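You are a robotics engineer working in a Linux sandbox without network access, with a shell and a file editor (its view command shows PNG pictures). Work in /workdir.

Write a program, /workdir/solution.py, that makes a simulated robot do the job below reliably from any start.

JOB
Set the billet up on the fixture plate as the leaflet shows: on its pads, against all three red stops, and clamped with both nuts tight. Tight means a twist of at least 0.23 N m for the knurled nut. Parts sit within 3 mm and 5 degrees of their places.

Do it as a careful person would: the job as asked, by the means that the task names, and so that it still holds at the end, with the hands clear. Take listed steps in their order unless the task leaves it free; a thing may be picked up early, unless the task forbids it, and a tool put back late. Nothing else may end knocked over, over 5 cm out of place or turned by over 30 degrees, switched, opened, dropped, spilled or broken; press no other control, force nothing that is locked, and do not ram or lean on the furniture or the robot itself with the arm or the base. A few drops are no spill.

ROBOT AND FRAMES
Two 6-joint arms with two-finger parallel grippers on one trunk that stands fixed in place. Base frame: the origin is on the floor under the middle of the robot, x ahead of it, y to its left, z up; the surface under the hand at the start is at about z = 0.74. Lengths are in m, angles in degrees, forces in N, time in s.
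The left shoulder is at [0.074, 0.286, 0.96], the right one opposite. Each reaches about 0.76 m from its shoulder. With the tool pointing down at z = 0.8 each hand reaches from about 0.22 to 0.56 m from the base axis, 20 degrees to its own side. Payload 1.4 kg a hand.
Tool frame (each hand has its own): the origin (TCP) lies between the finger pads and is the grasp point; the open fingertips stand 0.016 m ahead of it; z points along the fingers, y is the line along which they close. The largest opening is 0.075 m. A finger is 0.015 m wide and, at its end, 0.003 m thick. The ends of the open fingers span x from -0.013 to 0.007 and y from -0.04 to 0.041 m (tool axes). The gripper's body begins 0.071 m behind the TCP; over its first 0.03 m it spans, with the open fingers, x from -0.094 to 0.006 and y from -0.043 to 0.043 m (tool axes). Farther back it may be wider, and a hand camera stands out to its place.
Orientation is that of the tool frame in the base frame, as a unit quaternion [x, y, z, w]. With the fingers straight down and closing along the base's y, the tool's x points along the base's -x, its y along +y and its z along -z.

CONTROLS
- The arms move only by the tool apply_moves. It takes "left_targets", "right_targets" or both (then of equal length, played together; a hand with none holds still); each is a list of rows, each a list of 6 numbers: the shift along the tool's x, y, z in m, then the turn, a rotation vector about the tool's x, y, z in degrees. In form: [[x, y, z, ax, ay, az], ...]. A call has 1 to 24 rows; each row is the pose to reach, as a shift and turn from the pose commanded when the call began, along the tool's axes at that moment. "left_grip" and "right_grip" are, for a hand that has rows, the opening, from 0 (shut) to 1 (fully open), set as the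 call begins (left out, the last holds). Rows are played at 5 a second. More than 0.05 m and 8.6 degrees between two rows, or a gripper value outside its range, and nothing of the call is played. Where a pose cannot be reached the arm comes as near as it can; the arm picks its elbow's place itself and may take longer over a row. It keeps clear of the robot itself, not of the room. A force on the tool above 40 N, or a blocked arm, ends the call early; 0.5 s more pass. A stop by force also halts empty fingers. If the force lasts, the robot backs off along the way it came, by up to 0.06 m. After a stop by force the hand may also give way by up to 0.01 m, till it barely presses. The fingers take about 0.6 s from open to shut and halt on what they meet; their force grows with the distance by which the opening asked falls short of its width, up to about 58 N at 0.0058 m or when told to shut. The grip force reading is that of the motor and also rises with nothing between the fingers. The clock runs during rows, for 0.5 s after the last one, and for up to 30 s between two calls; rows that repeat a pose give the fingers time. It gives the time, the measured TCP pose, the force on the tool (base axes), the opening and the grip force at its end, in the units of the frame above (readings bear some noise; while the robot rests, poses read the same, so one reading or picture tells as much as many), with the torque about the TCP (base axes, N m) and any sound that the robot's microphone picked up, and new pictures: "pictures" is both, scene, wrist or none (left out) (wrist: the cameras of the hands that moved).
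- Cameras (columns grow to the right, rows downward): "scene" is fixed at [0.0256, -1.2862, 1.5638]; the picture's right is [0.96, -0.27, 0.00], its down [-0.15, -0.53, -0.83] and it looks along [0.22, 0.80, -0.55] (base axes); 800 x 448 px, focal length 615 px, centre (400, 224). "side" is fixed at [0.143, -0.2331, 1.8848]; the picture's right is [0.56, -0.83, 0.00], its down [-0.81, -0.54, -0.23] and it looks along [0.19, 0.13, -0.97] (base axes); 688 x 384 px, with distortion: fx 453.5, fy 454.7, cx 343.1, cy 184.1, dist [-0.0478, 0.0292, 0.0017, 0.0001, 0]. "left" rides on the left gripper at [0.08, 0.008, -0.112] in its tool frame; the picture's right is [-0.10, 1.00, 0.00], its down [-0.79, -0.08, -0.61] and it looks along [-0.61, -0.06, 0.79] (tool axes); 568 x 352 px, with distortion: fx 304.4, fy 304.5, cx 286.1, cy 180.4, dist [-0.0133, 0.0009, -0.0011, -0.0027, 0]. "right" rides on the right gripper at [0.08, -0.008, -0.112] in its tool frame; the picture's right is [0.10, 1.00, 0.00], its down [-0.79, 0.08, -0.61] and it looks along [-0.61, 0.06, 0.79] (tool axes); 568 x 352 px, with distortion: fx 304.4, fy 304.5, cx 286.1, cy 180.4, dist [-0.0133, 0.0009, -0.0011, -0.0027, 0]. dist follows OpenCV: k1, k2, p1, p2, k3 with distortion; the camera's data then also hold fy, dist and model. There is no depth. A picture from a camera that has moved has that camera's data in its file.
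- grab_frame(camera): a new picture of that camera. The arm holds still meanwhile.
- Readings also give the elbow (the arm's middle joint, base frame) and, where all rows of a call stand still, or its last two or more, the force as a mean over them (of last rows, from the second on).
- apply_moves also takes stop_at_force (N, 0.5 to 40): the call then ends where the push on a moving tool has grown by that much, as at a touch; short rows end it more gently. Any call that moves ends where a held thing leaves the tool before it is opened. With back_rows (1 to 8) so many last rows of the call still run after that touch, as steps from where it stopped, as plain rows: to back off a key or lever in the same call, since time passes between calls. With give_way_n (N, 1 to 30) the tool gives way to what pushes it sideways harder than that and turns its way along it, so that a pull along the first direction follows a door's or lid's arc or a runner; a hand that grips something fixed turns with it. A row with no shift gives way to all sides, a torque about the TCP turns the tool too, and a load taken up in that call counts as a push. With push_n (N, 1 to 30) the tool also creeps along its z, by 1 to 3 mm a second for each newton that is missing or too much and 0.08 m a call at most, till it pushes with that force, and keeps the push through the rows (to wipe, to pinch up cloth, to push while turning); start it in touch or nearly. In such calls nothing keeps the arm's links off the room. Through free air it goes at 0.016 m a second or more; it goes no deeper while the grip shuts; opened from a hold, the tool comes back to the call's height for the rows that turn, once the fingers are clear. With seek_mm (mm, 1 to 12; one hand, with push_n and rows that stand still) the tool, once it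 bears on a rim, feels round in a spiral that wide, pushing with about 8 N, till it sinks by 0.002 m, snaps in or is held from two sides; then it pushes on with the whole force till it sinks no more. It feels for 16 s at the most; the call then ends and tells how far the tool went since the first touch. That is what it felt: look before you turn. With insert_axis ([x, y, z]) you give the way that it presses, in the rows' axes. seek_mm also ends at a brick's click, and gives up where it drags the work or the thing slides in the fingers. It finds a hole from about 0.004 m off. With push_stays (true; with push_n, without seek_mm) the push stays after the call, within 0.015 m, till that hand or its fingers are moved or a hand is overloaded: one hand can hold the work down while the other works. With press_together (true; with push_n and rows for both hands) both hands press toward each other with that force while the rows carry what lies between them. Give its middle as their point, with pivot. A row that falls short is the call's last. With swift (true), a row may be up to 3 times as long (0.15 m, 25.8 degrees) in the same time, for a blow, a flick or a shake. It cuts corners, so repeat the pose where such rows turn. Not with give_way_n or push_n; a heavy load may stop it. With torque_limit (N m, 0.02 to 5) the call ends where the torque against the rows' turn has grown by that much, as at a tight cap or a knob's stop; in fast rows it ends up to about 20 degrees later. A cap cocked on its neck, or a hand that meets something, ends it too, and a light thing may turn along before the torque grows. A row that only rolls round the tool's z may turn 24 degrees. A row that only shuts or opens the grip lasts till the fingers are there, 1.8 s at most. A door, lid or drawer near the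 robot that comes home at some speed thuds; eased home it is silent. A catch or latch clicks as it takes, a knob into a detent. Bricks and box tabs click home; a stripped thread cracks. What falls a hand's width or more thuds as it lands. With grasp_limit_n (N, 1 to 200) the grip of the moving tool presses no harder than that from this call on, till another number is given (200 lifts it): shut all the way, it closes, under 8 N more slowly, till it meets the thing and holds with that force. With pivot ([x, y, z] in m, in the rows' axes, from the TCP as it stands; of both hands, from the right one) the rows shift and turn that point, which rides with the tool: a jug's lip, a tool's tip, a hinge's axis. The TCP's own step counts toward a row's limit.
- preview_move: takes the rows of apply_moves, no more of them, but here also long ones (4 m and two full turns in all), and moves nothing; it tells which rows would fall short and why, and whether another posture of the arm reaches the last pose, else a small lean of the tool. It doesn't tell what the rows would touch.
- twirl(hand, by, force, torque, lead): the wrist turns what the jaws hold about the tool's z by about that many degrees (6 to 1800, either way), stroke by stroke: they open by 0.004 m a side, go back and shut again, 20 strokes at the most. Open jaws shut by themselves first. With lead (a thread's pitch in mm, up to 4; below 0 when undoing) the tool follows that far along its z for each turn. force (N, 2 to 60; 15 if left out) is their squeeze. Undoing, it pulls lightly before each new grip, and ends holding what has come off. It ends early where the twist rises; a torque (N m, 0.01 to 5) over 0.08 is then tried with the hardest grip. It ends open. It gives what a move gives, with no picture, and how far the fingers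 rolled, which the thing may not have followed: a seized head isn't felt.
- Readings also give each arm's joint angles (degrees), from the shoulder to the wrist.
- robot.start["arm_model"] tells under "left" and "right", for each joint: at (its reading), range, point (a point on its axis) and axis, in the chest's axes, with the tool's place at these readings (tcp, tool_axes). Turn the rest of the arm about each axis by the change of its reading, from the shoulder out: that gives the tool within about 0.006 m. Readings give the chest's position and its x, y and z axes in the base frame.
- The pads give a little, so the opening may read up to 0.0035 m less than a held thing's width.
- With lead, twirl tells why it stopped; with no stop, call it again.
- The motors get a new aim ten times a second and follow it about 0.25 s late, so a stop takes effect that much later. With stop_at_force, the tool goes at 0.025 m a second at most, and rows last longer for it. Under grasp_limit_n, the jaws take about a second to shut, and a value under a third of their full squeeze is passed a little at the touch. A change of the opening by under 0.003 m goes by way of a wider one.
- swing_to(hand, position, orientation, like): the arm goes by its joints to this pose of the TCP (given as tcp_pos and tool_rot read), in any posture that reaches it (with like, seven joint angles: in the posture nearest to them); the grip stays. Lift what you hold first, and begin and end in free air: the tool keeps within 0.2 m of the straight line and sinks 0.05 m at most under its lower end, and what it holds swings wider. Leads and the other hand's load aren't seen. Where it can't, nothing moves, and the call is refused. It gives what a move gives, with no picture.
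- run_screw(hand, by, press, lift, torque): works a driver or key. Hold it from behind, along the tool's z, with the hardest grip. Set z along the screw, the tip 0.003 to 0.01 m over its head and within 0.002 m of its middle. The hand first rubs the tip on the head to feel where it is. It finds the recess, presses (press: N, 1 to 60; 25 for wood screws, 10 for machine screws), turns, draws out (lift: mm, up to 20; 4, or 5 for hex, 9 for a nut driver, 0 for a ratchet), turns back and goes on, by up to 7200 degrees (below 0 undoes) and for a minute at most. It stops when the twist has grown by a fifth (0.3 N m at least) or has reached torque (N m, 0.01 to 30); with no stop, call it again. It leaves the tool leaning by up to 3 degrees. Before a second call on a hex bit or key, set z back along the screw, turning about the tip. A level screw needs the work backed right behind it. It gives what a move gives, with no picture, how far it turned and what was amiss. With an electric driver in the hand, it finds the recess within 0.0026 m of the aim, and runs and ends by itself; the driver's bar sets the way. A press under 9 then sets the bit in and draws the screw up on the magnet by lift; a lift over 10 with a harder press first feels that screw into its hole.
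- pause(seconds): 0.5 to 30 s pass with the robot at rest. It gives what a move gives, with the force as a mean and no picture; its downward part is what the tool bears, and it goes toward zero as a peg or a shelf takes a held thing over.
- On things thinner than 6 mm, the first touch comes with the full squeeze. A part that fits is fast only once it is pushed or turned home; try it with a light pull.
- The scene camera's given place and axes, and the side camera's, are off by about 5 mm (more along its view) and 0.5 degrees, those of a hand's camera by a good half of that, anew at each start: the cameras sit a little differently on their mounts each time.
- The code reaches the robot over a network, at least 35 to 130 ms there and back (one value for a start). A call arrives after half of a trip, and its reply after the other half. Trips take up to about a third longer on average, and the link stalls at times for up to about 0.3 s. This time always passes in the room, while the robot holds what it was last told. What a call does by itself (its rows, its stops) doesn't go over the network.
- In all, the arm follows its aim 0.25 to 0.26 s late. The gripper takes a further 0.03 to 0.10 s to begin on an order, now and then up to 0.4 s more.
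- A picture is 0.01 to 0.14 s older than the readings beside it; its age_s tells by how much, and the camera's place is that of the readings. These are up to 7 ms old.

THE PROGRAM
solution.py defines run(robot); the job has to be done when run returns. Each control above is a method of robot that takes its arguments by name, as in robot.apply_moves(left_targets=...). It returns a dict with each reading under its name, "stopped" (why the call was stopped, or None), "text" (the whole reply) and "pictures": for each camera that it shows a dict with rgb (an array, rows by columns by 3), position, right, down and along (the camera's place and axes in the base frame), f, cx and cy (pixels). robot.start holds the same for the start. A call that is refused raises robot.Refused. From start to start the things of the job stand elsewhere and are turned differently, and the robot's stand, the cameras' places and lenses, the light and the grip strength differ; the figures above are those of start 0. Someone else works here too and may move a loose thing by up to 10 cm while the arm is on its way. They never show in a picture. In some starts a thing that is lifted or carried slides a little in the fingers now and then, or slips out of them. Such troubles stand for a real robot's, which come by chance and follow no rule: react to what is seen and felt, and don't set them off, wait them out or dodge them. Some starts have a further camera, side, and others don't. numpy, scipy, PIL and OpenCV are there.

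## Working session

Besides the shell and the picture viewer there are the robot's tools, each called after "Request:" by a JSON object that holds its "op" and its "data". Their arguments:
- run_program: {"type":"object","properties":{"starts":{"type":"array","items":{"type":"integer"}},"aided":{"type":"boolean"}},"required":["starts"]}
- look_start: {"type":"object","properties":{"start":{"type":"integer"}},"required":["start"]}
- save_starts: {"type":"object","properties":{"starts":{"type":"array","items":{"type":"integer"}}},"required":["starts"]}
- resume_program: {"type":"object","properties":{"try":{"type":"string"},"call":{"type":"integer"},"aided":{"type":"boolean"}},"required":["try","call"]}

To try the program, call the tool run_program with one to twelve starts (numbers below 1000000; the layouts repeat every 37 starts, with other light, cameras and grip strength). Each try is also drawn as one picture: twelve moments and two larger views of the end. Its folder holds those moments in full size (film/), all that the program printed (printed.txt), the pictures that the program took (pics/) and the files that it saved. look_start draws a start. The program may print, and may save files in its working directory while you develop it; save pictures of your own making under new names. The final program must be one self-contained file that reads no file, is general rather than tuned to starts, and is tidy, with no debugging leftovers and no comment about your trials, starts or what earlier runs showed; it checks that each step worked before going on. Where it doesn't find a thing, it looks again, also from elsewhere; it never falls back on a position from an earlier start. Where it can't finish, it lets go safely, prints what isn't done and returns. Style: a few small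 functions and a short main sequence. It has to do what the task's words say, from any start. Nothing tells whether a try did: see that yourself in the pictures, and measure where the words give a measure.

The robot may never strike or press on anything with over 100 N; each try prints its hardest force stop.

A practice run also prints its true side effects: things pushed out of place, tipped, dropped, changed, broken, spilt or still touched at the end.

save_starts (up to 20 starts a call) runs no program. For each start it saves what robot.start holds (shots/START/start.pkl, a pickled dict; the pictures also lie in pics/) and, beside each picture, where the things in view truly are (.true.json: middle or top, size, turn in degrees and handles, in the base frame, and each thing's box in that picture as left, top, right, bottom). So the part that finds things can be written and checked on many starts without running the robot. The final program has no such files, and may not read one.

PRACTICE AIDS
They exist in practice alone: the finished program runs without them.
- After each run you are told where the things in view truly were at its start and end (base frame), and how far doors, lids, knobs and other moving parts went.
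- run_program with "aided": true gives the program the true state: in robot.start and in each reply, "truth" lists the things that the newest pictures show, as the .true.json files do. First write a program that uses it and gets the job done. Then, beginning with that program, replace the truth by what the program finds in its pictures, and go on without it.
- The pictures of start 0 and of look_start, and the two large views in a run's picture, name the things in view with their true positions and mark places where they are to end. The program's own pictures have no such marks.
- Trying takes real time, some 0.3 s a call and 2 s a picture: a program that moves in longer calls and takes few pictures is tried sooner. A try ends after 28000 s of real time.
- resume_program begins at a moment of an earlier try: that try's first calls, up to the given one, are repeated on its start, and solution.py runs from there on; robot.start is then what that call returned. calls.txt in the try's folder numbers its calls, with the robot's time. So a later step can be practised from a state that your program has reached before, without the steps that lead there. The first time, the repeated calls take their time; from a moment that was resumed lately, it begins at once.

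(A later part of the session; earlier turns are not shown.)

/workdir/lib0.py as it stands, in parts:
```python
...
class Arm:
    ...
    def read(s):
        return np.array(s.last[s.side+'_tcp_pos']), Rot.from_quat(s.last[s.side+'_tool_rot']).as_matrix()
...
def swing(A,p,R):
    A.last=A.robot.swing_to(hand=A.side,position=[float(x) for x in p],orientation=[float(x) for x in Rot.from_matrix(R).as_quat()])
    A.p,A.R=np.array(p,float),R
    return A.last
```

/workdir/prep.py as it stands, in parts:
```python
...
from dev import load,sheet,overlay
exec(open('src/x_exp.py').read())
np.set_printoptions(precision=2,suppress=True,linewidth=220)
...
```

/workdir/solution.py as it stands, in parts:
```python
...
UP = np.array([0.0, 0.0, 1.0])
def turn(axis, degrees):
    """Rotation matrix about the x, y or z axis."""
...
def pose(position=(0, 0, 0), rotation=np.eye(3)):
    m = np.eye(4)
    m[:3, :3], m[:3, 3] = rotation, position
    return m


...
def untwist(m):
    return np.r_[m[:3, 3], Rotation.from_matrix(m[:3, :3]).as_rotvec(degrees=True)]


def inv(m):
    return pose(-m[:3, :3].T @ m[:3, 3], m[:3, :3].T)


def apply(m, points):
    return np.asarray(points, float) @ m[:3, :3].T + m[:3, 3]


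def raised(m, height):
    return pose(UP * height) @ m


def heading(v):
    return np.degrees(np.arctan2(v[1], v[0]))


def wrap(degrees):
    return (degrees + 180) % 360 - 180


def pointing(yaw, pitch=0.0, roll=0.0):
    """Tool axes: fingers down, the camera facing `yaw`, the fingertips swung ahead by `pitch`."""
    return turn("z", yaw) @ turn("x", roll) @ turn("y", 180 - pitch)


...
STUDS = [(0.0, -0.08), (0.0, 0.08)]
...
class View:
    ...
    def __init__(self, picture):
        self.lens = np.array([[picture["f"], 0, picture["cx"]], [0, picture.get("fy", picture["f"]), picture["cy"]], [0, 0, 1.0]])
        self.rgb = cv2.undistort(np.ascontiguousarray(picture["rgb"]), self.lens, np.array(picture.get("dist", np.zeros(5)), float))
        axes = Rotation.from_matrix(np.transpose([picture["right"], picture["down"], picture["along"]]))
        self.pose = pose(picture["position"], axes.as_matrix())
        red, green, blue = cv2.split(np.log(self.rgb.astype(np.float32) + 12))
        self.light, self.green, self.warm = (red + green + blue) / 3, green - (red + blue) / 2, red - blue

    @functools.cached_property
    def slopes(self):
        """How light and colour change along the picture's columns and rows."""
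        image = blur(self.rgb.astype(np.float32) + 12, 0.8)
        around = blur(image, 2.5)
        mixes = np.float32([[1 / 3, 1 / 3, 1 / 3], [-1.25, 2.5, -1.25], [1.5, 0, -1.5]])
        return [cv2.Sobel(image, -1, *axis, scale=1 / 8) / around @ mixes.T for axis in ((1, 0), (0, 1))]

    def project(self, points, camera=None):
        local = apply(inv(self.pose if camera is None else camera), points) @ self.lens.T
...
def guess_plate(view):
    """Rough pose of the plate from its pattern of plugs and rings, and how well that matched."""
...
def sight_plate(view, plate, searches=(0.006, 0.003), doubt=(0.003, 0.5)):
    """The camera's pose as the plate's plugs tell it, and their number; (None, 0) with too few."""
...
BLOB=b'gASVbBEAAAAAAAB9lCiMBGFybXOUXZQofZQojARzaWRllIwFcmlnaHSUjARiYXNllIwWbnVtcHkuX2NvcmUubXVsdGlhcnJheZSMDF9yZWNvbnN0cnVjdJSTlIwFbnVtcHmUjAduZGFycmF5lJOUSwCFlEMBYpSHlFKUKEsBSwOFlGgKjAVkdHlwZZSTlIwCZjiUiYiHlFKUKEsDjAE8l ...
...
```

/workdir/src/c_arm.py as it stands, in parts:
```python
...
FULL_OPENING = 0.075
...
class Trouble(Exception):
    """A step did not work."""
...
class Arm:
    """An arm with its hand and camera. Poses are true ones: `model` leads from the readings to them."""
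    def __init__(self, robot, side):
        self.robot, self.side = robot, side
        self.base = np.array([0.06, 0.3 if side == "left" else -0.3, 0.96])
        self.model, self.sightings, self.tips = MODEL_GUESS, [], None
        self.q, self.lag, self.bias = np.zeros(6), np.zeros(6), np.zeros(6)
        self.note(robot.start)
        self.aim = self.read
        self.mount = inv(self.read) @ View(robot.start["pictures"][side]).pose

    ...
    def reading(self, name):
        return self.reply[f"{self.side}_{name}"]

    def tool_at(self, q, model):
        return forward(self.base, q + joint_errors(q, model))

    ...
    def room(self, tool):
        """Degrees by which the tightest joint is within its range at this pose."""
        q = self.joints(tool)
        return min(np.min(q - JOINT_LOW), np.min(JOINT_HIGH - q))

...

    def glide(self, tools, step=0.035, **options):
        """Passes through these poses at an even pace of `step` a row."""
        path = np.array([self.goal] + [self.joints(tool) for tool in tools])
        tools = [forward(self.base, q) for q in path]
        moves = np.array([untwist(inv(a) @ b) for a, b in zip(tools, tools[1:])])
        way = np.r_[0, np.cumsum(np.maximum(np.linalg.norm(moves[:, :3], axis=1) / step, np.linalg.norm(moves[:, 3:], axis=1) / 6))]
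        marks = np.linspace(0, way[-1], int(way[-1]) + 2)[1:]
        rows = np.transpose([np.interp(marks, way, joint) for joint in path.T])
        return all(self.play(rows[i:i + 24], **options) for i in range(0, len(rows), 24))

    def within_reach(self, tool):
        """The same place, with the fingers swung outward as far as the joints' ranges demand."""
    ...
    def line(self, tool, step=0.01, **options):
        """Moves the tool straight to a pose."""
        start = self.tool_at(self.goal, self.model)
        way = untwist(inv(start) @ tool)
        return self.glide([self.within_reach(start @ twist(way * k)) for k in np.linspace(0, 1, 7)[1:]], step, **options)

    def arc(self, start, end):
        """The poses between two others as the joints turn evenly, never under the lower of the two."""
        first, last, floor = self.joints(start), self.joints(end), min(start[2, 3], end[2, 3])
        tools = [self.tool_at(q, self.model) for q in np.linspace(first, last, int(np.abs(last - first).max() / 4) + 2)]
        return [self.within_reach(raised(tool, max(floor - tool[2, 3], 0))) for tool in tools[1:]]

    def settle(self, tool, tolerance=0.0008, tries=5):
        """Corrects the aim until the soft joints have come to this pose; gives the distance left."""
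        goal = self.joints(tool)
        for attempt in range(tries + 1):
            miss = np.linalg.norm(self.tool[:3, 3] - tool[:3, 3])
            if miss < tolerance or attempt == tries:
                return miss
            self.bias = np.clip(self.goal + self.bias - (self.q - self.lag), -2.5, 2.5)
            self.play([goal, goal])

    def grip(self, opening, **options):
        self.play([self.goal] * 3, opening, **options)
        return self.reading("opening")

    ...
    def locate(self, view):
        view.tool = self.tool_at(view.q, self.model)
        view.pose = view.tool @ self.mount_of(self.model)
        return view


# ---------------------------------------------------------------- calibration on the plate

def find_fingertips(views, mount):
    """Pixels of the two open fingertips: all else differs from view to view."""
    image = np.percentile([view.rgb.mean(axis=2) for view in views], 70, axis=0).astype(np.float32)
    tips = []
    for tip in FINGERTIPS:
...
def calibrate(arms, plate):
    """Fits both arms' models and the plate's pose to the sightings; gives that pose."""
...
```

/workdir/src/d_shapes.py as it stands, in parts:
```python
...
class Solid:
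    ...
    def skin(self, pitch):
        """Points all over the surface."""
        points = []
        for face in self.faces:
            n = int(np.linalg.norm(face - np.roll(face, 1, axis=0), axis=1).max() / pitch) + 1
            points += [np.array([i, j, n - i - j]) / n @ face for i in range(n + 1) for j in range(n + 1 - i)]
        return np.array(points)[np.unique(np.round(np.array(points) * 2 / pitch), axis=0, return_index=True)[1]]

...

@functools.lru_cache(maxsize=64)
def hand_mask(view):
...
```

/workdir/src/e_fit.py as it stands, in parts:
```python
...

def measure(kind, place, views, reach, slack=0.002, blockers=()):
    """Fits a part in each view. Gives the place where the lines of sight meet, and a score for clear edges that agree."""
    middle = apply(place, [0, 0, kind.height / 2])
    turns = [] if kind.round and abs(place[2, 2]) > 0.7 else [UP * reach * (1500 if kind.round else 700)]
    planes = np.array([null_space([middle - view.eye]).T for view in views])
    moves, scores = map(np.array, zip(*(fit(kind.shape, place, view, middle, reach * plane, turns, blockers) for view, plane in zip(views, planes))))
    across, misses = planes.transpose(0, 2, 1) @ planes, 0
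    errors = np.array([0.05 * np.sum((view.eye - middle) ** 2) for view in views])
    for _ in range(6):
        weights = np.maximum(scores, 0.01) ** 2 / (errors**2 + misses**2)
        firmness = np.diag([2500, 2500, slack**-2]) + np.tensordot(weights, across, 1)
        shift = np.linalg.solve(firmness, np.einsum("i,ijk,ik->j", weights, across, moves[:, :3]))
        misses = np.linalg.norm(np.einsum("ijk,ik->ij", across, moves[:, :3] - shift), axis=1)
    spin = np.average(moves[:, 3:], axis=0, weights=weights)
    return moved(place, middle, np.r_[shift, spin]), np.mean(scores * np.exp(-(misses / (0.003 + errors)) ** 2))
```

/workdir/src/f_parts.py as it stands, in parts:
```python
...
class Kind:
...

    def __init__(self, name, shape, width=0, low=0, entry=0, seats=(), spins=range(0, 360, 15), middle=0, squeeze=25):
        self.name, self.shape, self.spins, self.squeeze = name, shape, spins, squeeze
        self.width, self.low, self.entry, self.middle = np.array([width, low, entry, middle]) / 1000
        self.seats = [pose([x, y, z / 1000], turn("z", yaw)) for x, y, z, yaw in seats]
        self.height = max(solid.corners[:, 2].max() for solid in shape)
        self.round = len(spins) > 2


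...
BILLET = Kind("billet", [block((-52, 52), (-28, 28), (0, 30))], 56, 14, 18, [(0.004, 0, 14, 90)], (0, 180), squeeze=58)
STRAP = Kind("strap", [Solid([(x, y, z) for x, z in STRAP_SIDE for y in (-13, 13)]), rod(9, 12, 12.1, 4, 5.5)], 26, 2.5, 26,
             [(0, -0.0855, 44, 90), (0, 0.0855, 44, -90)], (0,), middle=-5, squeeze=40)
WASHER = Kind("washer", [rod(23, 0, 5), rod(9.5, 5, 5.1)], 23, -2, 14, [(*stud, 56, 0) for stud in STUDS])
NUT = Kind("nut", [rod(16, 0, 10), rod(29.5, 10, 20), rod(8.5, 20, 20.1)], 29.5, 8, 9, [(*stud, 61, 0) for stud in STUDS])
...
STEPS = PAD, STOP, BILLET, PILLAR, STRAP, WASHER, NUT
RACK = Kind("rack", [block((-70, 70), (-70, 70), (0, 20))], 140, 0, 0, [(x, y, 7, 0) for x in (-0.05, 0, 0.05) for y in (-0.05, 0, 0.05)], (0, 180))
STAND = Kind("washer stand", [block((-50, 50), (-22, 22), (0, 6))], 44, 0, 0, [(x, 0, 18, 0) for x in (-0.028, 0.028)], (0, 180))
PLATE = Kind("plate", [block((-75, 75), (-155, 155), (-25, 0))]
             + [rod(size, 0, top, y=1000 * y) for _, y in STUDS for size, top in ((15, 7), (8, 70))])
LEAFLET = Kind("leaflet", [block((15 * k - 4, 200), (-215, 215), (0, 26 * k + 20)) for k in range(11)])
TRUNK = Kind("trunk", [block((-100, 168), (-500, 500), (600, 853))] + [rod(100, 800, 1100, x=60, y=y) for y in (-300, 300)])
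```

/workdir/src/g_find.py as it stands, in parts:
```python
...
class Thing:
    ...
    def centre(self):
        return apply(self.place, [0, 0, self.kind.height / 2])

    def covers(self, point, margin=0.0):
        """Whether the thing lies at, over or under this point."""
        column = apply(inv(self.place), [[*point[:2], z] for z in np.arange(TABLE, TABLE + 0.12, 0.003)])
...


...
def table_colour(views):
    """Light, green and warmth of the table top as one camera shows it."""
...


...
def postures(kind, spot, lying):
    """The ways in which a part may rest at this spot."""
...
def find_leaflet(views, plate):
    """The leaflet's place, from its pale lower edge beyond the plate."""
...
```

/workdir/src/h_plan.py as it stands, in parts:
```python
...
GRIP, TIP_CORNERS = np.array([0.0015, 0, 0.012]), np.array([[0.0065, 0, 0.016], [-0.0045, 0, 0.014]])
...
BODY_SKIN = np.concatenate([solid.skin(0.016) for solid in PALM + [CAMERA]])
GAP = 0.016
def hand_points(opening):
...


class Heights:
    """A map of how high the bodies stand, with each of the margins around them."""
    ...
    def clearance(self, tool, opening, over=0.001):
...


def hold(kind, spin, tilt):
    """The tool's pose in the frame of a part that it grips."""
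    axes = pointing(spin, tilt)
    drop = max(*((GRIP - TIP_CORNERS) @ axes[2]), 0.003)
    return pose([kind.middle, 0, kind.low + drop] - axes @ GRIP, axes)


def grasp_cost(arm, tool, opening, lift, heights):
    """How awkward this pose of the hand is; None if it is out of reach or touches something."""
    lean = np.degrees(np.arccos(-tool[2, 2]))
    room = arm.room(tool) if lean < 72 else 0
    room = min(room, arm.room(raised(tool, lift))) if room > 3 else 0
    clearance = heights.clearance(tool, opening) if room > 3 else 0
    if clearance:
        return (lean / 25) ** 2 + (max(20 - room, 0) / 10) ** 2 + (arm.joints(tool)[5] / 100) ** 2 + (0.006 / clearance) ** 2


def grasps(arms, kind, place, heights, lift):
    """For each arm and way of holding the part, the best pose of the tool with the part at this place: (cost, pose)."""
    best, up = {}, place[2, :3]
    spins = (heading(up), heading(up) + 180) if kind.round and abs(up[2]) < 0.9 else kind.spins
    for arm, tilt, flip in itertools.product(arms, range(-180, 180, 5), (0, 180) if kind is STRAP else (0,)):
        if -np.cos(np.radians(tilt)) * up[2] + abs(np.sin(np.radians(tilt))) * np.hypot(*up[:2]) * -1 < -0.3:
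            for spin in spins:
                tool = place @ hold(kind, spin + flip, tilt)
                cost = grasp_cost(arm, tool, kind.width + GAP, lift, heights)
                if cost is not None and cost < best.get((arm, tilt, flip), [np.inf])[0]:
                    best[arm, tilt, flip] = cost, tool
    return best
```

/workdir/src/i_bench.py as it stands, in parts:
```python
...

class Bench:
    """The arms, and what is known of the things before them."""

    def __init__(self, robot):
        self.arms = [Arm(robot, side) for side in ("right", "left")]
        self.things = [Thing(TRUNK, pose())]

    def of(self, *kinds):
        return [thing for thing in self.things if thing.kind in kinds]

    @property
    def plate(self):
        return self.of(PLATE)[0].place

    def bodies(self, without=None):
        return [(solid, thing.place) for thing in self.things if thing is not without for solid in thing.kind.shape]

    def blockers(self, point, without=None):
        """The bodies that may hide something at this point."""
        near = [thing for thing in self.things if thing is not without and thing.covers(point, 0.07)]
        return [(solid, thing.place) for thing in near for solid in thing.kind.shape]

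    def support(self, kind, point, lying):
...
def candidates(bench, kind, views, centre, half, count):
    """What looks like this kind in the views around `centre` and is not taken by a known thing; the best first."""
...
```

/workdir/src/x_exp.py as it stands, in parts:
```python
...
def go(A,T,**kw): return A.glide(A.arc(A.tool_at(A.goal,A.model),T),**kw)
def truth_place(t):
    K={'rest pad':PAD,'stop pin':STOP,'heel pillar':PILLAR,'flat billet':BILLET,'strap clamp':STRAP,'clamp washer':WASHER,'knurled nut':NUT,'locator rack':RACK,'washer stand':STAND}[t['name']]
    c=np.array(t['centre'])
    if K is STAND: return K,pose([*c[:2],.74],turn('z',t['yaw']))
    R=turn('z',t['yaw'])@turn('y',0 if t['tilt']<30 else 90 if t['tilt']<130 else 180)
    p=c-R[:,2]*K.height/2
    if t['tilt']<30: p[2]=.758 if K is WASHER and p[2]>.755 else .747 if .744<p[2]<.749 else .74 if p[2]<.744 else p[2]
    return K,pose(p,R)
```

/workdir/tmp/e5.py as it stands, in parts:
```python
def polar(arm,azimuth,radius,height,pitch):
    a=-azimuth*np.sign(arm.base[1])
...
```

View /workdir/tmp/a.png

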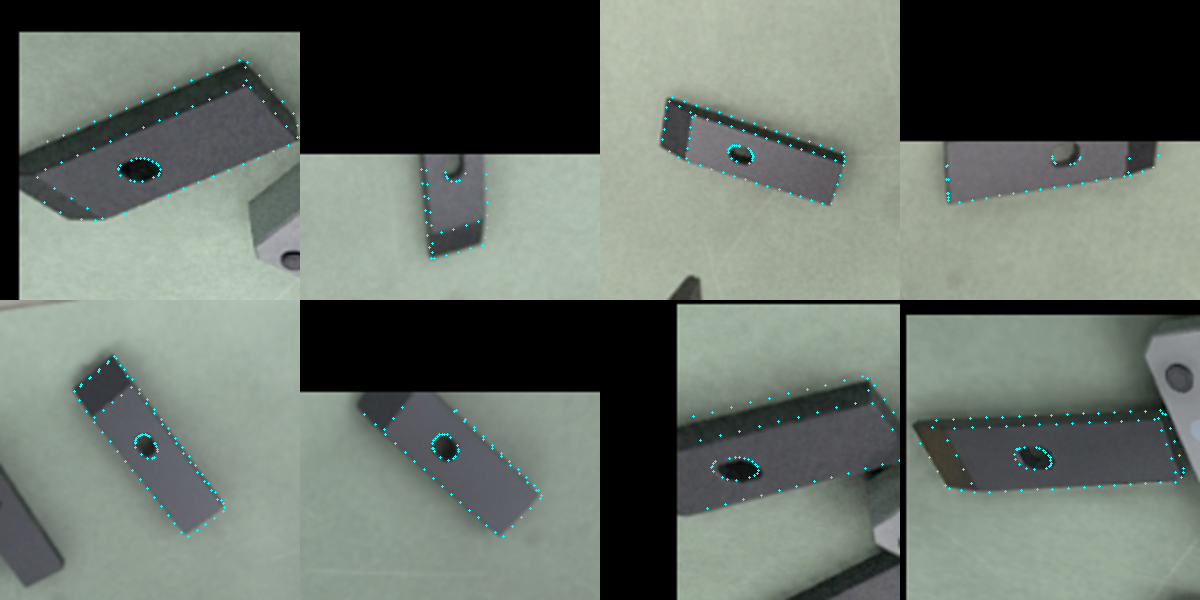

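```bash
cd /workdir && python - <<'E'
s=open('src/x_exp.py').read()
s=s.replace("R=turn('z',t['yaw'])@","R=turn('z',t['yaw']+180*(K is STRAP))@")
open('src/x_exp.py','w').write(s)
s=open('src/e_fit.py').read()
s=s.replace("slack=0.002, blockers","slack=(0.02, 0.02, 0.002), blockers").replace("np.diag([2500, 2500, slack**-2])","np.diag(np.power(slack, -2))")
open('src/e_fit.py','w').write(s)
s=open('src/h_plan.py').read()
s=s.replace('''        if -np.cos(np.radians(tilt)) * up[2] + abs(np.sin(np.radians(tilt))) * np.hypot(*up[:2]) * -1 < -0.3:
            for spin in spins:
                tool = place @ hold(kind, spin + flip, tilt)
                cost = grasp_cost(arm, tool, kind.width + GAP, lift, heights)
                if cost is not None and cost < best.get((arm, tilt, flip), [np.inf])[0]:
                    best[arm, tilt, flip] = cost, tool
''','''        for spin in spins:
            tool = place @ hold(kind, spin + flip, tilt)
            cost = grasp_cost(arm, tool, kind.width + GAP, lift, heights) if tool[2, 2] < -0.3 else None
            if cost is not None and cost < best.get((arm, tilt, flip), [np.inf])[0]:
                best[arm, tilt, flip] = cost, tool
''').replace("def hold(kind","@functools.cache\ndef hold(kind").replace("maxsize=64","maxsize=64").replace("room = arm.room(tool) if lean < 72 else 0","room = arm.room(tool)").replace("@functools.cache\n","@functools.lru_cache(maxsize=20000)\n")
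open('src/h_plan.py','w').write(s)
s=open('src/c_arm.py').read()
s=s.replace('''        self.aim = self.read
        self.mount''','''        self.aim, self.home, self.parked = self.read, self.polar(-35, 0.25, 1.0, 10), False
        self.mount''')
s=s.replace('''    def tool_at(self''','''    def polar(self, inward, radius, height, pitch):
        """A pose of the tool at this angle toward the robot's middle and this distance from the arm's base."""
        yaw = -inward * np.sign(self.base[1])
        return pose(self.base * [1, 1, 0] + turn("z", yaw) @ [radius, 0, height], pointing(yaw, pitch))

    def tool_at(self''')
s=s.replace('''    def glide(self''','''    @property
    def target(self):
        return self.tool_at(self.goal, self.model)

    def glide(self''').replace("start = self.tool_at(self.goal, self.model)","start = self.target")
s=s.replace('''    def settle(self''','''    def swing(self, tool):
        return self.glide(self.arc(self.target, self.within_reach(tool)))

    def settle(self''')
open('src/c_arm.py','w').write(s)
E
cat > src/j_move.py <<'E'


# ---------------------------------------------------------------- moving about and looking

SIGHT = np.array([-0.3, 0, 0.954])  # in the tool frame: the camera's best line of sight past the fingers
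RINGS = ((0.24, -7, (-50, -15, 20, 55)), (0.31, 4, (40, 0, -40)), (0.38, 15, (-50, -15, 20, 55)), (0.45, 27, (35, 0, -35)))


def travel(bench, arm, end, heights, cargo=np.zeros((0, 3))):
    """Takes the tool up, across and down to a pose, as low as is safe. `cargo`: points of what it holds."""
    for other in bench.arms:
        if other is not arm and not other.parked and end is not arm.home:
            travel(bench, other, other.home, heights)
    points, start, best = np.concatenate([hand_points(arm.reading("opening")), BODY_SKIN, cargo]), arm.target, (-1, None)
    for height, pulled_in in itertools.product((0.8, 0.83, 0.86, 0.89, 0.93, 0.97), (False, True)):
        stops = [arm.within_reach(raised(tool, max(height - tool[2, 3], 0))) for tool in (start, end)]
        if pulled_in:
            stops.insert(1, arm.polar(-np.sign(arm.base[1]) * heading(start[:3, 3] + end[:3, 3] - 2 * arm.base), 0.36, height, 0))
        path = stops[:1] + [tool for a, b in zip(stops, stops[1:]) for tool in arm.arc(a, b)]
        margin = min(heights.margin(apply(tool, points), 0.018) for tool in path)
        best = max(best, (margin, path), key=lambda b: b[0])
        if margin == Heights.MARGINS[-1]:
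            break
    path, arm.parked = best[1], False
    if not ((path[0][2, 3] < start[2, 3] + 0.002 or arm.line(path[0], 0.02)) and arm.glide(path[1:])
            and (path[-1][2, 3] < end[2, 3] + 0.002 or arm.line(end, 0.02))):
        raise Trouble(f"the {arm.side} arm was stopped on its way: {arm.reply['stopped'] or 'out of reach'}")
    arm.parked = end is arm.home


def viewpoint(arms, point, heights, used):
    """The best arm and pose for seeing the point near and unhidden, from another side than the eyes in `used`."""
    sights, choices = [(point - eye) / np.linalg.norm(point - eye) for eye in used], []
    for yaw, pitch in itertools.product(range(0, 360, 15), range(-30, 50, 10)):
        axes = pointing(yaw, pitch)
        apart = min([np.linalg.norm(axes @ SIGHT - sight) for sight in sights], default=1)
        for arm, distance in itertools.product(arms, (0.17, 0.21, 0.26, 0.32, 0.4)):
            cost = distance / 0.06 + 4 * (1 + axes[2] @ SIGHT) + 5 * max(0.7 - apart, 0) + abs(wrap(yaw - heading(point - arm.base))) / 90
            choices.append((cost, arm, pose(point - axes @ (distance * SIGHT + arm.mount[:3, 3]), axes)))
    for _, arm, tool in sorted(choices, key=lambda c: c[0]):
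        if arm.room(tool) > 3 and heights.clearance(tool, FULL_OPENING, 0.03) > 0.012:
            if heights.margin(np.linspace(point, (tool @ arm.mount)[:3, 3], 40)[6:], -0.004):
                return arm, tool
    raise Trouble("there is no place to look from")


def look_at(bench, arms, point, used=(), count=1):
    """Takes close pictures of a point from different sides."""
    heights, views = Heights(bench.bodies()), []
    for _ in range(count):
        arm, tool = viewpoint(arms, point, heights, [*used, *(view.eye for view in views)])
        travel(bench, arm, tool, heights)
        views.append(arm.look())
    return views


def scan(bench):
    """Pictures of all the table, from high over it."""
    views = []
    for arm in bench.arms:
        arm.swing(raised(arm.target, max(0.97 - arm.target[2, 3], 0)))
        arm.swing(arm.home)
    for arm in bench.arms:
        for radius, pitch, angles in RINGS:
            for inward in angles:
                arm.swing(arm.polar(inward, radius, 0.97, pitch))
                views.append(arm.look())
        arm.swing(arm.home)
        arm.parked = True
    return views


def circle_plate(arm, centre, count):
    """Pictures of the plate with the arm in varied postures."""
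    random, views = np.random.default_rng(2), []
    while len(views) < count:
        yaw = heading(centre - arm.base) + (-1) ** len(views) * random.uniform(20, 100)
        axes = pointing(yaw, random.uniform(-35, 45), random.uniform(-15, 15))
        tool = pose(centre + axes @ (SIGHT * random.uniform(0.19, 0.3) / min(axes[2] @ SIGHT, -0.1) - arm.mount[:3, 3]), axes)
        hand = apply(tool, np.vstack([BODY_SKIN, np.zeros(3)]))
        if arm.room(tool) > 3 and axes[2] @ SIGHT < -0.6 and hand[:, 2].min() > 0.885 and hand[:, 0].min() > 0.15 and hand[:, 0].max() < centre[0] + 0.17:
            arm.swing(tool)
            views.append(arm.look())
    arm.swing(arm.home)
    return views


def get_bearings(bench, views):
    """Finds the plate and calibrates the arms on it; gives all the views with their true poses."""
    guesses = {view: guess_plate(view) for view in views}
    plate = max(guesses.values(), key=lambda guess: guess[0])[1]
    for arm in bench.arms:
        own = [view for view in views if view.arm is arm]
        arm.table, arm.tips = table_colour(own), find_fingertips(own, arm.mount)
        extra = circle_plate(arm, plate[:3, 3], 7)
        guesses.update({view: guess_plate(view) for view in extra})
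        for view in sorted(own + extra, key=lambda v: -guesses[v][0])[:8]:
            arm.sight(view, guesses[view][1], (0.008, 0.006, 0.003), (0.03, 6))
        if len(arm.sightings) < 3:
            raise Trouble("the fixture plate was not found")
    plate = calibrate(bench.arms, plate)
    for arm in bench.arms:
        arm.sightings = []
    for view in guesses:
        view.arm.sight(view.arm.locate(view), plate, (0.008, 0.004), (0.005, 1))
    bench.things.append(Thing(PLATE, calibrate(bench.arms, plate)))
    return [view.arm.locate(view) for view in guesses]


def take_stock(bench, views):
    """Notes where the leaflet, the holders and the parts are."""
    bench.things.append(find_leaflet(views, bench.plate))
    for kind in SIGNS:
        wanted = len(kind.seats) if kind in STEPS else 1
        for thing in candidates(bench, kind, views, *TABLE_AREA, wanted + (8 if kind.round else 2)):
            if len(bench.of(kind)) < wanted and thing.score > 0.25 and not any(other.covers(thing.centre, 0.006) for other in bench.of(kind)):
                bench.things.append(thing)
E
python - <<'E'
s=open('src/c_arm.py').read()
s=s.replace('''        return view

''','''        return view

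    def sight(self, view, plate, searches, doubt):
        """Keeps the view for calibrating if it shows the plate well."""
        camera, plugs = sight_plate(view, plate, searches, doubt)
        if plugs >= 20:
            self.sightings.append((view, inv(plate) @ camera))

''')
open('src/c_arm.py','w').write(s)
s=open('src/i_bench.py').read()
s=s.replace('''class Bench:''','''TABLE_AREA = np.array([0.51, -0.06]), (0.39, 0.66)


class Bench:''')
open('src/i_bench.py','w').write(s)
E
cat > src/k_do.py <<'E'


# ---------------------------------------------------------------- picking and placing

NUDGES = [(0, 0), (0, 0), (1, 0), (-1, 0), (0, 0.7), (0, -0.7), (2, 0), (-2, 0), (1, 0.7), (-1, -0.7), (1, -0.7), (-1, 0.7), (3, 0), (-3, 0)]


class Move:
    """One carrying of a part: the arm, the tool's pose on the part at both ends, and the place that it goes to."""

    def __init__(self, arm, origin, pick, place, put):
        self.arm, self.place, self.pick, self.put = arm, place, inv(origin) @ pick, inv(place) @ put


def links(first, second):
    """The cheapest way of holding that two places have in common: (cost, way)."""
    return min([(first[way][0] + second[way][0], way) for way in first if way in second], key=lambda l: l[0], default=(np.inf, None))


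def plan(bench, things, seats):
    """Chooses the next part, its seat and the move that takes it there."""
    kind = things[0].kind
    starts = [grasps(bench.arms, kind, thing.place, Heights(bench.bodies(thing)), 0.02) for thing in things]
    heights = Heights(bench.bodies())
    ends = [grasps(bench.arms, kind, raised(seat, kind.drop), heights, kind.entry + 0.008) for seat in seats]
    table = {(i, j): links(start, end) for i, start in enumerate(starts) for j, end in enumerate(ends)}
    order = min(itertools.permutations(range(len(seats)), len(things)), key=lambda p: sum(min(table[pair][0], 99) for pair in enumerate(p)))
    i, j = min(enumerate(order), key=lambda pair: table[pair][0])
    way = table[i, j][1]
    if way is None:
        raise Trouble(f"no way to carry the {kind.name}")
    note("plan", kind.name, way[0].side, way[1:], round(table[i, j][0], 1))
    return things[i], Move(way[0], things[i].place, starts[i][way][1], seats[j], raised(ends[j][way][1], -kind.drop))


def recognise(bench, thing, views, reach):
    """Finds the thing again near its place in new views, and notes where it is."""
    bench.things.remove(thing)
    found = candidates(bench, thing.kind, views, thing.centre, (reach, reach), 3)
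    bench.things.append(thing)
    note("recognise", [(round(f.score, 2), np.round(1000 * (f.centre - thing.centre), 1)) for f in found[:3]])
    if not found or found[0].score < 0.4:
        raise Trouble(f"the {thing.kind.name} is not where it was")
    thing.place = like(thing.kind, found[0].place, thing.place)


def like(kind, place, earlier):
    """The same place, with a symmetric part turned about its own axis to match an earlier place."""
    spins = range(360) if kind.round else kind.spins
    return max((place @ pose(rotation=turn("z", spin)) for spin in spins), key=lambda p: np.trace(p[:3, :3].T @ earlier[:3, :3]))


def pick(bench, thing, move):
    """Grips the part and lifts it a little; gives its pose in the tool frame."""
    arm, kind = move.arm, thing.kind
    hover = lambda: arm.within_reach(raised(thing.place @ move.pick, 0.05))
    views = look_at(bench, [arm], thing.centre, [(hover() @ arm.mount)[:3, 3]])
    travel(bench, arm, hover(), Heights(bench.bodies()))
    views.append(arm.look())
    recognise(bench, thing, views, 0.05)
    arm.line(raised(thing.place @ move.pick, kind.height - kind.low + 0.012), opening=kind.width + GAP)
    arm.settle(arm.target, 0.002, 2)
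    arm.line(thing.place @ move.pick, 0.006)
    arm.settle(thing.place @ move.pick, 0.0015, 3)
    views.append(arm.look())
    place, score = measure(kind, thing.place, views, 0.004, blockers=bench.blockers(thing.centre, thing))
    note("at grasp", round(score, 2), np.round(1000 * (place - thing.place)[:3, 3], 1), arm=arm, kind=kind, place=place)
    thing.place = place
    arm.settle(thing.place @ move.pick, 0.0012, 3)
    shift = apply(inv(arm.tool) @ thing.place @ move.pick, GRIP) - GRIP
    opening = arm.grip(0, grasp_limit_n=kind.squeeze)
    note("gripped", opening, np.round(1000 * shift, 1), arm=arm)
    if not -0.0045 < opening - kind.width < 0.002:
        raise Trouble(f"the {kind.name} was not gripped")
    if not arm.line(raised(arm.target, 0.028), 0.006):
        raise Trouble(f"the {kind.name} did not come up")
    return pose(shift * [1, 0, 1]) @ inv(move.put)


def line_up(bench, thing, move, held):
    """Looks at the held part and the plate. Gives the part's pose in the tool frame and its place as this arm sees it."""
    arm, kind = move.arm, thing.kind
    view = arm.look()
    camera, plugs = sight_plate(view, bench.plate)
    place = move.place if camera is None else view.pose @ inv(camera) @ move.place
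    seen, score = measure(kind, view.tool @ held, [view], 0.005, (0.003,) * 3)
    note("line up", plugs, np.round(1000 * (place - move.place)[:3, 3], 1), round(score, 2), np.round(1000 * (inv(view.tool) @ seen - held)[:3, 3], 1), arm=arm, kind=kind, place=seen, seat=place)
    return inv(view.tool) @ seen if score > 0.5 else held, pose(place[:3, 3], move.place[:3, :3])


def insert(bench, thing, move, held):
    """Lowers the part into its hole or over its stud, trying again a little to the side where it does not go."""
    arm, kind = move.arm, thing.kind
    arm.settle(raised(move.place @ inv(held), kind.entry + 0.005), 0.002, 2)
    for nudge in NUDGES:
        if nudge == (0, 0):
            held, place = line_up(bench, thing, move, held)
        tool = place @ inv(held)
        tool[:3, 3] += 0.0015 * (nudge[0] * np.cross(tool[:3, 1], UP) + nudge[1] * tool[:3, 1])
        miss = arm.settle(raised(tool, kind.entry + 0.002), 0.0007)
        arm.line(raised(tool, kind.drop - 0.004), 0.004)
        left = (arm.tool @ held - place)[:3, 3]
        note("insert", nudge, round(1000 * miss, 1), np.round(1000 * left, 1), np.round(arm.reading("contact_force")), arm=arm)
        if left[2] < kind.entry - 0.006 or kind is NUT:
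            arm.settle(raised(tool, kind.drop - 0.0005), 0.0012, 3 * (kind is not NUT))
            thing.place = move.place
            return
        arm.line(raised(tool, kind.entry + 0.005), 0.006)
    raise Trouble(f"the {kind.name} did not go to its place")


def set_billet(bench, thing, move, held):
    """Sets the billet on its pads a little short of the stops, then slides it against them."""
    arm, toward = move.arm, bench.plate[:3, :3] @ [1, 1, 0]
    arm.settle(raised(move.place @ inv(held), BILLET.entry + 0.008), 0.002, 3)
    held, place = line_up(bench, thing, move, held)
    at = lambda press, height: pose(press * toward + height * UP) @ place @ inv(held)
    arm.settle(at(-0.005, BILLET.entry + 0.006), 0.0015, 3)
    arm.line(at(-0.005, 0.003), 0.004)
    arm.settle(at(-0.004, 0.0015), 0.0015, 3)
    note("billet low", np.round(1000 * (arm.tool @ held - place)[:3, 3], 1), np.round(arm.reading("contact_force")), arm=arm)
    for press, height in ((0.012, 0), (0.012, -0.016), (0.002, -0.014)):
        arm.line(at(press, height), 0.003)
        note("billet", np.round(1000 * (arm.tool @ held - place)[:3, 3], 1), np.round(arm.reading("contact_force")), arm=arm)
    thing.place = move.place


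def let_go(bench, arm, thing):
    """Opens the fingers with the arm at ease, and takes the hand up."""
    arm.grip(thing.kind.width + GAP)
    arm.line(raised(arm.tool, 0.05), 0.008)
    view = arm.look()
    camera, plugs = sight_plate(view, bench.plate)
    view.pose = view.pose if camera is None else camera
    place, score = measure(thing.kind, thing.place, [view], 0.006, blockers=bench.blockers(thing.centre, thing))
    note("check", plugs, round(score, 2), np.round(untwist(inv(thing.place) @ place) * [1e3, 1e3, 1e3, 1, 1, 1], 1), arm=arm, kind=thing.kind, place=place)


def carry(bench, thing, move):
    kind = thing.kind
    held = pick(bench, thing, move)
    cargo = apply(held, np.concatenate([solid.skin(0.008) for solid in kind.shape]))
    travel(bench, move.arm, move.arm.within_reach(raised(move.place @ inv(held), kind.entry + 0.018)), Heights(bench.bodies(thing)), cargo)
    (set_billet if kind is BILLET else insert)(bench, thing, move, held)
    if kind is NUT:
        raise Trouble("nut")
    let_go(bench, move.arm, thing)
    thing.seated = True


def do_step(bench, kind):
    while things := [thing for thing in bench.of(kind) if not thing.seated]:
        checkpoint(bench)
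        seats = [bench.plate @ seat for seat in kind.seats]
        seats = [seat for seat in seats if not any(t.seated and t.covers(seat[:3, 3]) for t in bench.of(kind))]
        carry(bench, *plan(bench, things, seats))
E
python - <<'E'
s=open('src/f_parts.py').read()
s=s.replace("middle=0, squeeze=25):","middle=0, drop=0, squeeze=25):").replace("self.width, self.low, self.entry, self.middle = np.array([width, low, entry, middle]) / 1000","self.width, self.low, self.entry, self.middle, self.drop = np.array([width, low, entry, middle, drop]) / 1000")
s=s.replace("[(*stud, 56, 0) for stud in STUDS])","[(*stud, 56, 0) for stud in STUDS], drop=4)")
open('src/f_parts.py','w').write(s)
E
cat > src/x_dev.py <<'E'


import pickle, time, base64, traceback
np.set_printoptions(precision=4, suppress=True, linewidth=200, legacy='1.25')
LOG=[]; DEV={'calls':0,'robot':None}
NAMES={'pad':'rest pad','stop':'stop pin','heel pillar':'heel pillar','billet':'flat billet','strap':'strap clamp','washer':'clamp washer','nut':'knurled nut'}
KINDS={k.name:k for k in (*STEPS,RACK,STAND,PLATE,LEAFLET,TRUNK)}
def note(*a,arm=None,**kw):
    if 'kind' in kw: kw['kind']=kw['kind'].name
    line=f"{DEV['calls']} "+' '.join(map(str,a))
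    LOG.append(dict(kw,line=line,call=DEV['calls'],tool=None if arm is None else arm.tool))
    open('notes.txt','a').write(line+'\n')
class Spy:
    def __init__(s,robot): s.r=robot; s.start=robot.start; s.Refused=robot.Refused
    def __getattr__(s,n):
        def f(**kw):
            DEV['calls']+=1; r=getattr(s.r,n)(**kw); DEV['last']=r
            if r.get('stopped') or 'out of reach' in r.get('text','') or 'sound' in r.get('text','').lower(): note('CALL',n,r.get('stopped'),'|',r['text'][:300].replace('\n',' '))
            return r
        return f
_look=Arm.look
def look(self):
    v=_look(self); ok,j=cv2.imencode('.png',v.rgb)
    LOG.append(dict(view=dict(png=j,lens=v.lens,pose=v.pose,tool=v.tool,q=v.q,opening=v.opening,side=self.side),call=DEV['calls'],truth=self.reply.get('truth')))
    return v
Arm.look=look
def checkpoint(bench,name=None):
    S=dict(arms=[{k:v for k,v in A.__dict__.items() if k not in('robot','sightings','reply')} for A in bench.arms],things=[{**t.__dict__,'kind':t.kind.name} for t in bench.things],call=DEV['calls'],extra={k:v for k,v in bench.__dict__.items() if k not in ('arms','things','views')})
    pickle.dump(S,open(f"state{DEV['calls']}.pkl",'wb')); note('--- checkpoint')
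def restore(robot,blob):
    S=pickle.loads(base64.b64decode(blob)) if isinstance(blob,bytes) else blob; B=Bench.__new__(Bench); B.arms=[]; B.things=[]; DEV['calls']=S['call']; B.__dict__.update(S.get('extra',{}))
    for d in S['arms']:
        A=Arm.__new__(Arm); A.__dict__.update(d); A.robot=robot; A.sightings=[]; B.arms.append(A)
        if robot is not None: A.note(robot.start)
    for d in S['things']:
        t=Thing.__new__(Thing); t.__dict__.update(d); t.kind=KINDS[d['kind']]; B.things.append(t)
    return B
def dump(): pickle.dump(LOG,open('log.pkl','wb'))
E
cat > tmp/r1.py <<'E'
def run(robot):
    robot=Spy(robot); t0=time.time()
    if 'BLOB' in globals(): bench=restore(robot,BLOB)
    else:
        bench=Bench(robot)
    try:
        if not bench.of(PLATE):
            views=get_bearings(bench,scan(bench)); take_stock(bench,views)
            note('stock',[len(a.sightings) for a in bench.arms],[(t.kind.name[:3],round(t.score,2)) for t in bench.things])
        for kind in STEPS: do_step(bench,kind)
    except Exception as e:
        checkpoint(bench); print(traceback.format_exc()[-500:] if not isinstance(e,Trouble) else e)
    print(DEV['calls'],round(time.time()-t0),round(time.process_time())); dump()
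E
cat > mk.py <<'E'
import sys,base64,glob
src=''.join(open(f).read() for f in sorted(glob.glob('src/[a-w]_*.py')))+open('src/x_dev.py').read()
if len(sys.argv)>2: src+='\nBLOB=%r\n'%base64.b64encode(open(sys.argv[2],'rb').read())
open('solution.py','w').write(src+'\n'+open(sys.argv[1]).read())
exec(compile(open('solution.py').read(),'solution.py','exec'),{})
E
python mk.py tmp/r1.py
```

```text
(no output)
```

Request:
{"op": "run_program", "data": {"starts": [4,13], "aided": true}}

```text
start 4: the program ran to its end; ended at 714 s after 442 calls; force stops 0; side effects: none; picture: runs/018_start4/film.png
truly, at the start (base frame, m): rest pad middle [0.238, 0.353, 0.753], turned -120.0 degrees; rest pad middle [0.4, 0.187, 0.753], turned -41.0 degrees; rest pad middle [0.227, 0.094, 0.753], turned 118.0 degrees; stop pin middle [0.596, 0.347, 0.762], turned -165.0 degrees; stop pin middle [0.539, 0.171, 0.762], turned -92.0 degrees; stop pin middle [0.473, 0.162, 0.762], turned 121.0 degrees; heel pillar middle [0.287, 0.364, 0.769], turned -176.0 degrees; heel pillar middle [0.496, 0.116, 0.769], turned 140.0 degrees; flat billet middle [0.548, -0.061, 0.755], turned -47.0 degrees; strap clamp middle [0.286, -0.205, 0.746], turned 71.0 degrees; clamp washer middle [0.552, -0.192, 0.76], turned -120.0 degrees; strap clamp middle [0.289, -0.351, 0.746], turned -103.0 degrees; clamp washer middle [0.523, -0.241, 0.76], turned -120.0 degrees; knurled nut middle [0.487, -0.332, 0.75], turned -35.0 degrees; knurled nut middle [0.564, -0.321, 0.75], turned 97.0 degrees; locator rack middle [0.39, 0.29, 0.75], turned -90.0 degrees
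truly, at the end (base frame, m): rest pad middle [0.39, 0.04, 0.765], turned -164.0 degrees; rest pad middle [0.35, 0.04, 0.765], turned -101.0 degrees; rest pad middle [0.37, -0.04, 0.765], turned 149.0 degrees; stop pin middle [0.41, -0.04, 0.774], turned 151.0 degrees; stop pin middle [0.411, 0.02, 0.774], turned -122.0 degrees; stop pin middle [0.37, 0.06, 0.774], turned 107.0 degrees; heel pillar middle [0.37, 0.12, 0.78], turned 79.0 degrees; heel pillar middle [0.37, -0.12, 0.78], turned 96.0 degrees; flat billet middle [0.375, -0.008, 0.793], turned -91.0 degrees; strap clamp middle [0.257, -0.292, 0.746], turned 72.0 degrees; clamp washer middle [0.552, -0.192, 0.76], turned -120.0 degrees; strap clamp middle [0.369, -0.085, 0.814], turned -90.0 degrees; clamp washer middle [0.523, -0.241, 0.76], turned -120.0 degrees; knurled nut middle [0.487, -0.332, 0.75], turned -35.0 degrees; knurled nut middle [0.564, -0.321, 0.75], turned 97.0 degrees; washer stand middle [0.537, -0.216, 0.751], turned -120.0 degrees
the strap was not gripped
442 463 66

start 13: the program ran to its end; ended at 874 s after 542 calls; force stops 0; side effects: fx nut1 is still touched; picture: runs/018_start13/film.png
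truly, at the start (base frame, m): rest pad middle [0.454, 0.408, 0.753], turned -140.0 degrees; rest pad middle [0.484, 0.217, 0.753], turned 93.0 degrees; rest pad middle [0.487, 0.109, 0.753], turned 128.0 degrees; stop pin middle [0.285, 0.357, 0.762], turned -40.0 degrees; stop pin middle [0.236, 0.05, 0.762], turned 60.0 degrees; stop pin middle [0.498, 0.421, 0.762], turned -14.0 degrees; heel pillar middle [0.499, 0.175, 0.769], turned 72.0 degrees; heel pillar middle [0.256, 0.2, 0.769], turned -118.0 degrees; flat billet middle [0.523, 0.008, 0.755], turned 55.0 degrees; strap clamp middle [0.351, -0.412, 0.746], turned -4.0 degrees; clamp washer middle [0.593, -0.268, 0.76], turned -88.0 degrees; strap clamp middle [0.296, -0.22, 0.746], turned -169.0 degrees; clamp washer middle [0.595, -0.324, 0.76], turned -88.0 degrees; knurled nut middle [0.532, -0.093, 0.75], turned -154.0 degrees; knurled nut middle [0.553, -0.203, 0.75], turned -40.0 degrees; locator rack middle [0.39, 0.29, 0.75], turned -90.0 degrees
truly, at the end (base frame, m): rest pad middle [0.37, -0.04, 0.765], turned 116.0 degrees; rest pad middle [0.35, 0.04, 0.765], turned 53.0 degrees; stop pin middle [0.37, 0.061, 0.774], turned -146.0 degrees; stop pin middle [0.41, -0.04, 0.774], turned 75.0 degrees; stop pin middle [0.411, 0.02, 0.774], turned -62.0 degrees; heel pillar middle [0.37, -0.12, 0.78], turned 11.0 degrees; heel pillar middle [0.37, 0.12, 0.78], turned -44.0 degrees; flat billet middle [0.375, 0.001, 0.793], turned 89.0 degrees; strap clamp middle [0.37, 0.086, 0.814], turned 90.0 degrees; clamp washer middle [0.37, 0.079, 0.823], turned -29.0 degrees; strap clamp middle [0.369, -0.084, 0.814], turned -90.0 degrees; clamp washer middle [0.37, -0.08, 0.823], turned -43.0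 degrees; knurled nut middle [0.532, -0.093, 0.75], turned -154.0 degrees; knurled nut middle [0.37, -0.08, 0.842], turned -9.0 degrees; locator rack middle [0.39, 0.29, 0.75], turned -90.0 degrees; washer stand middle [0.592, -0.296, 0.751], turned -89.0 degrees
nut
542 566 75
```

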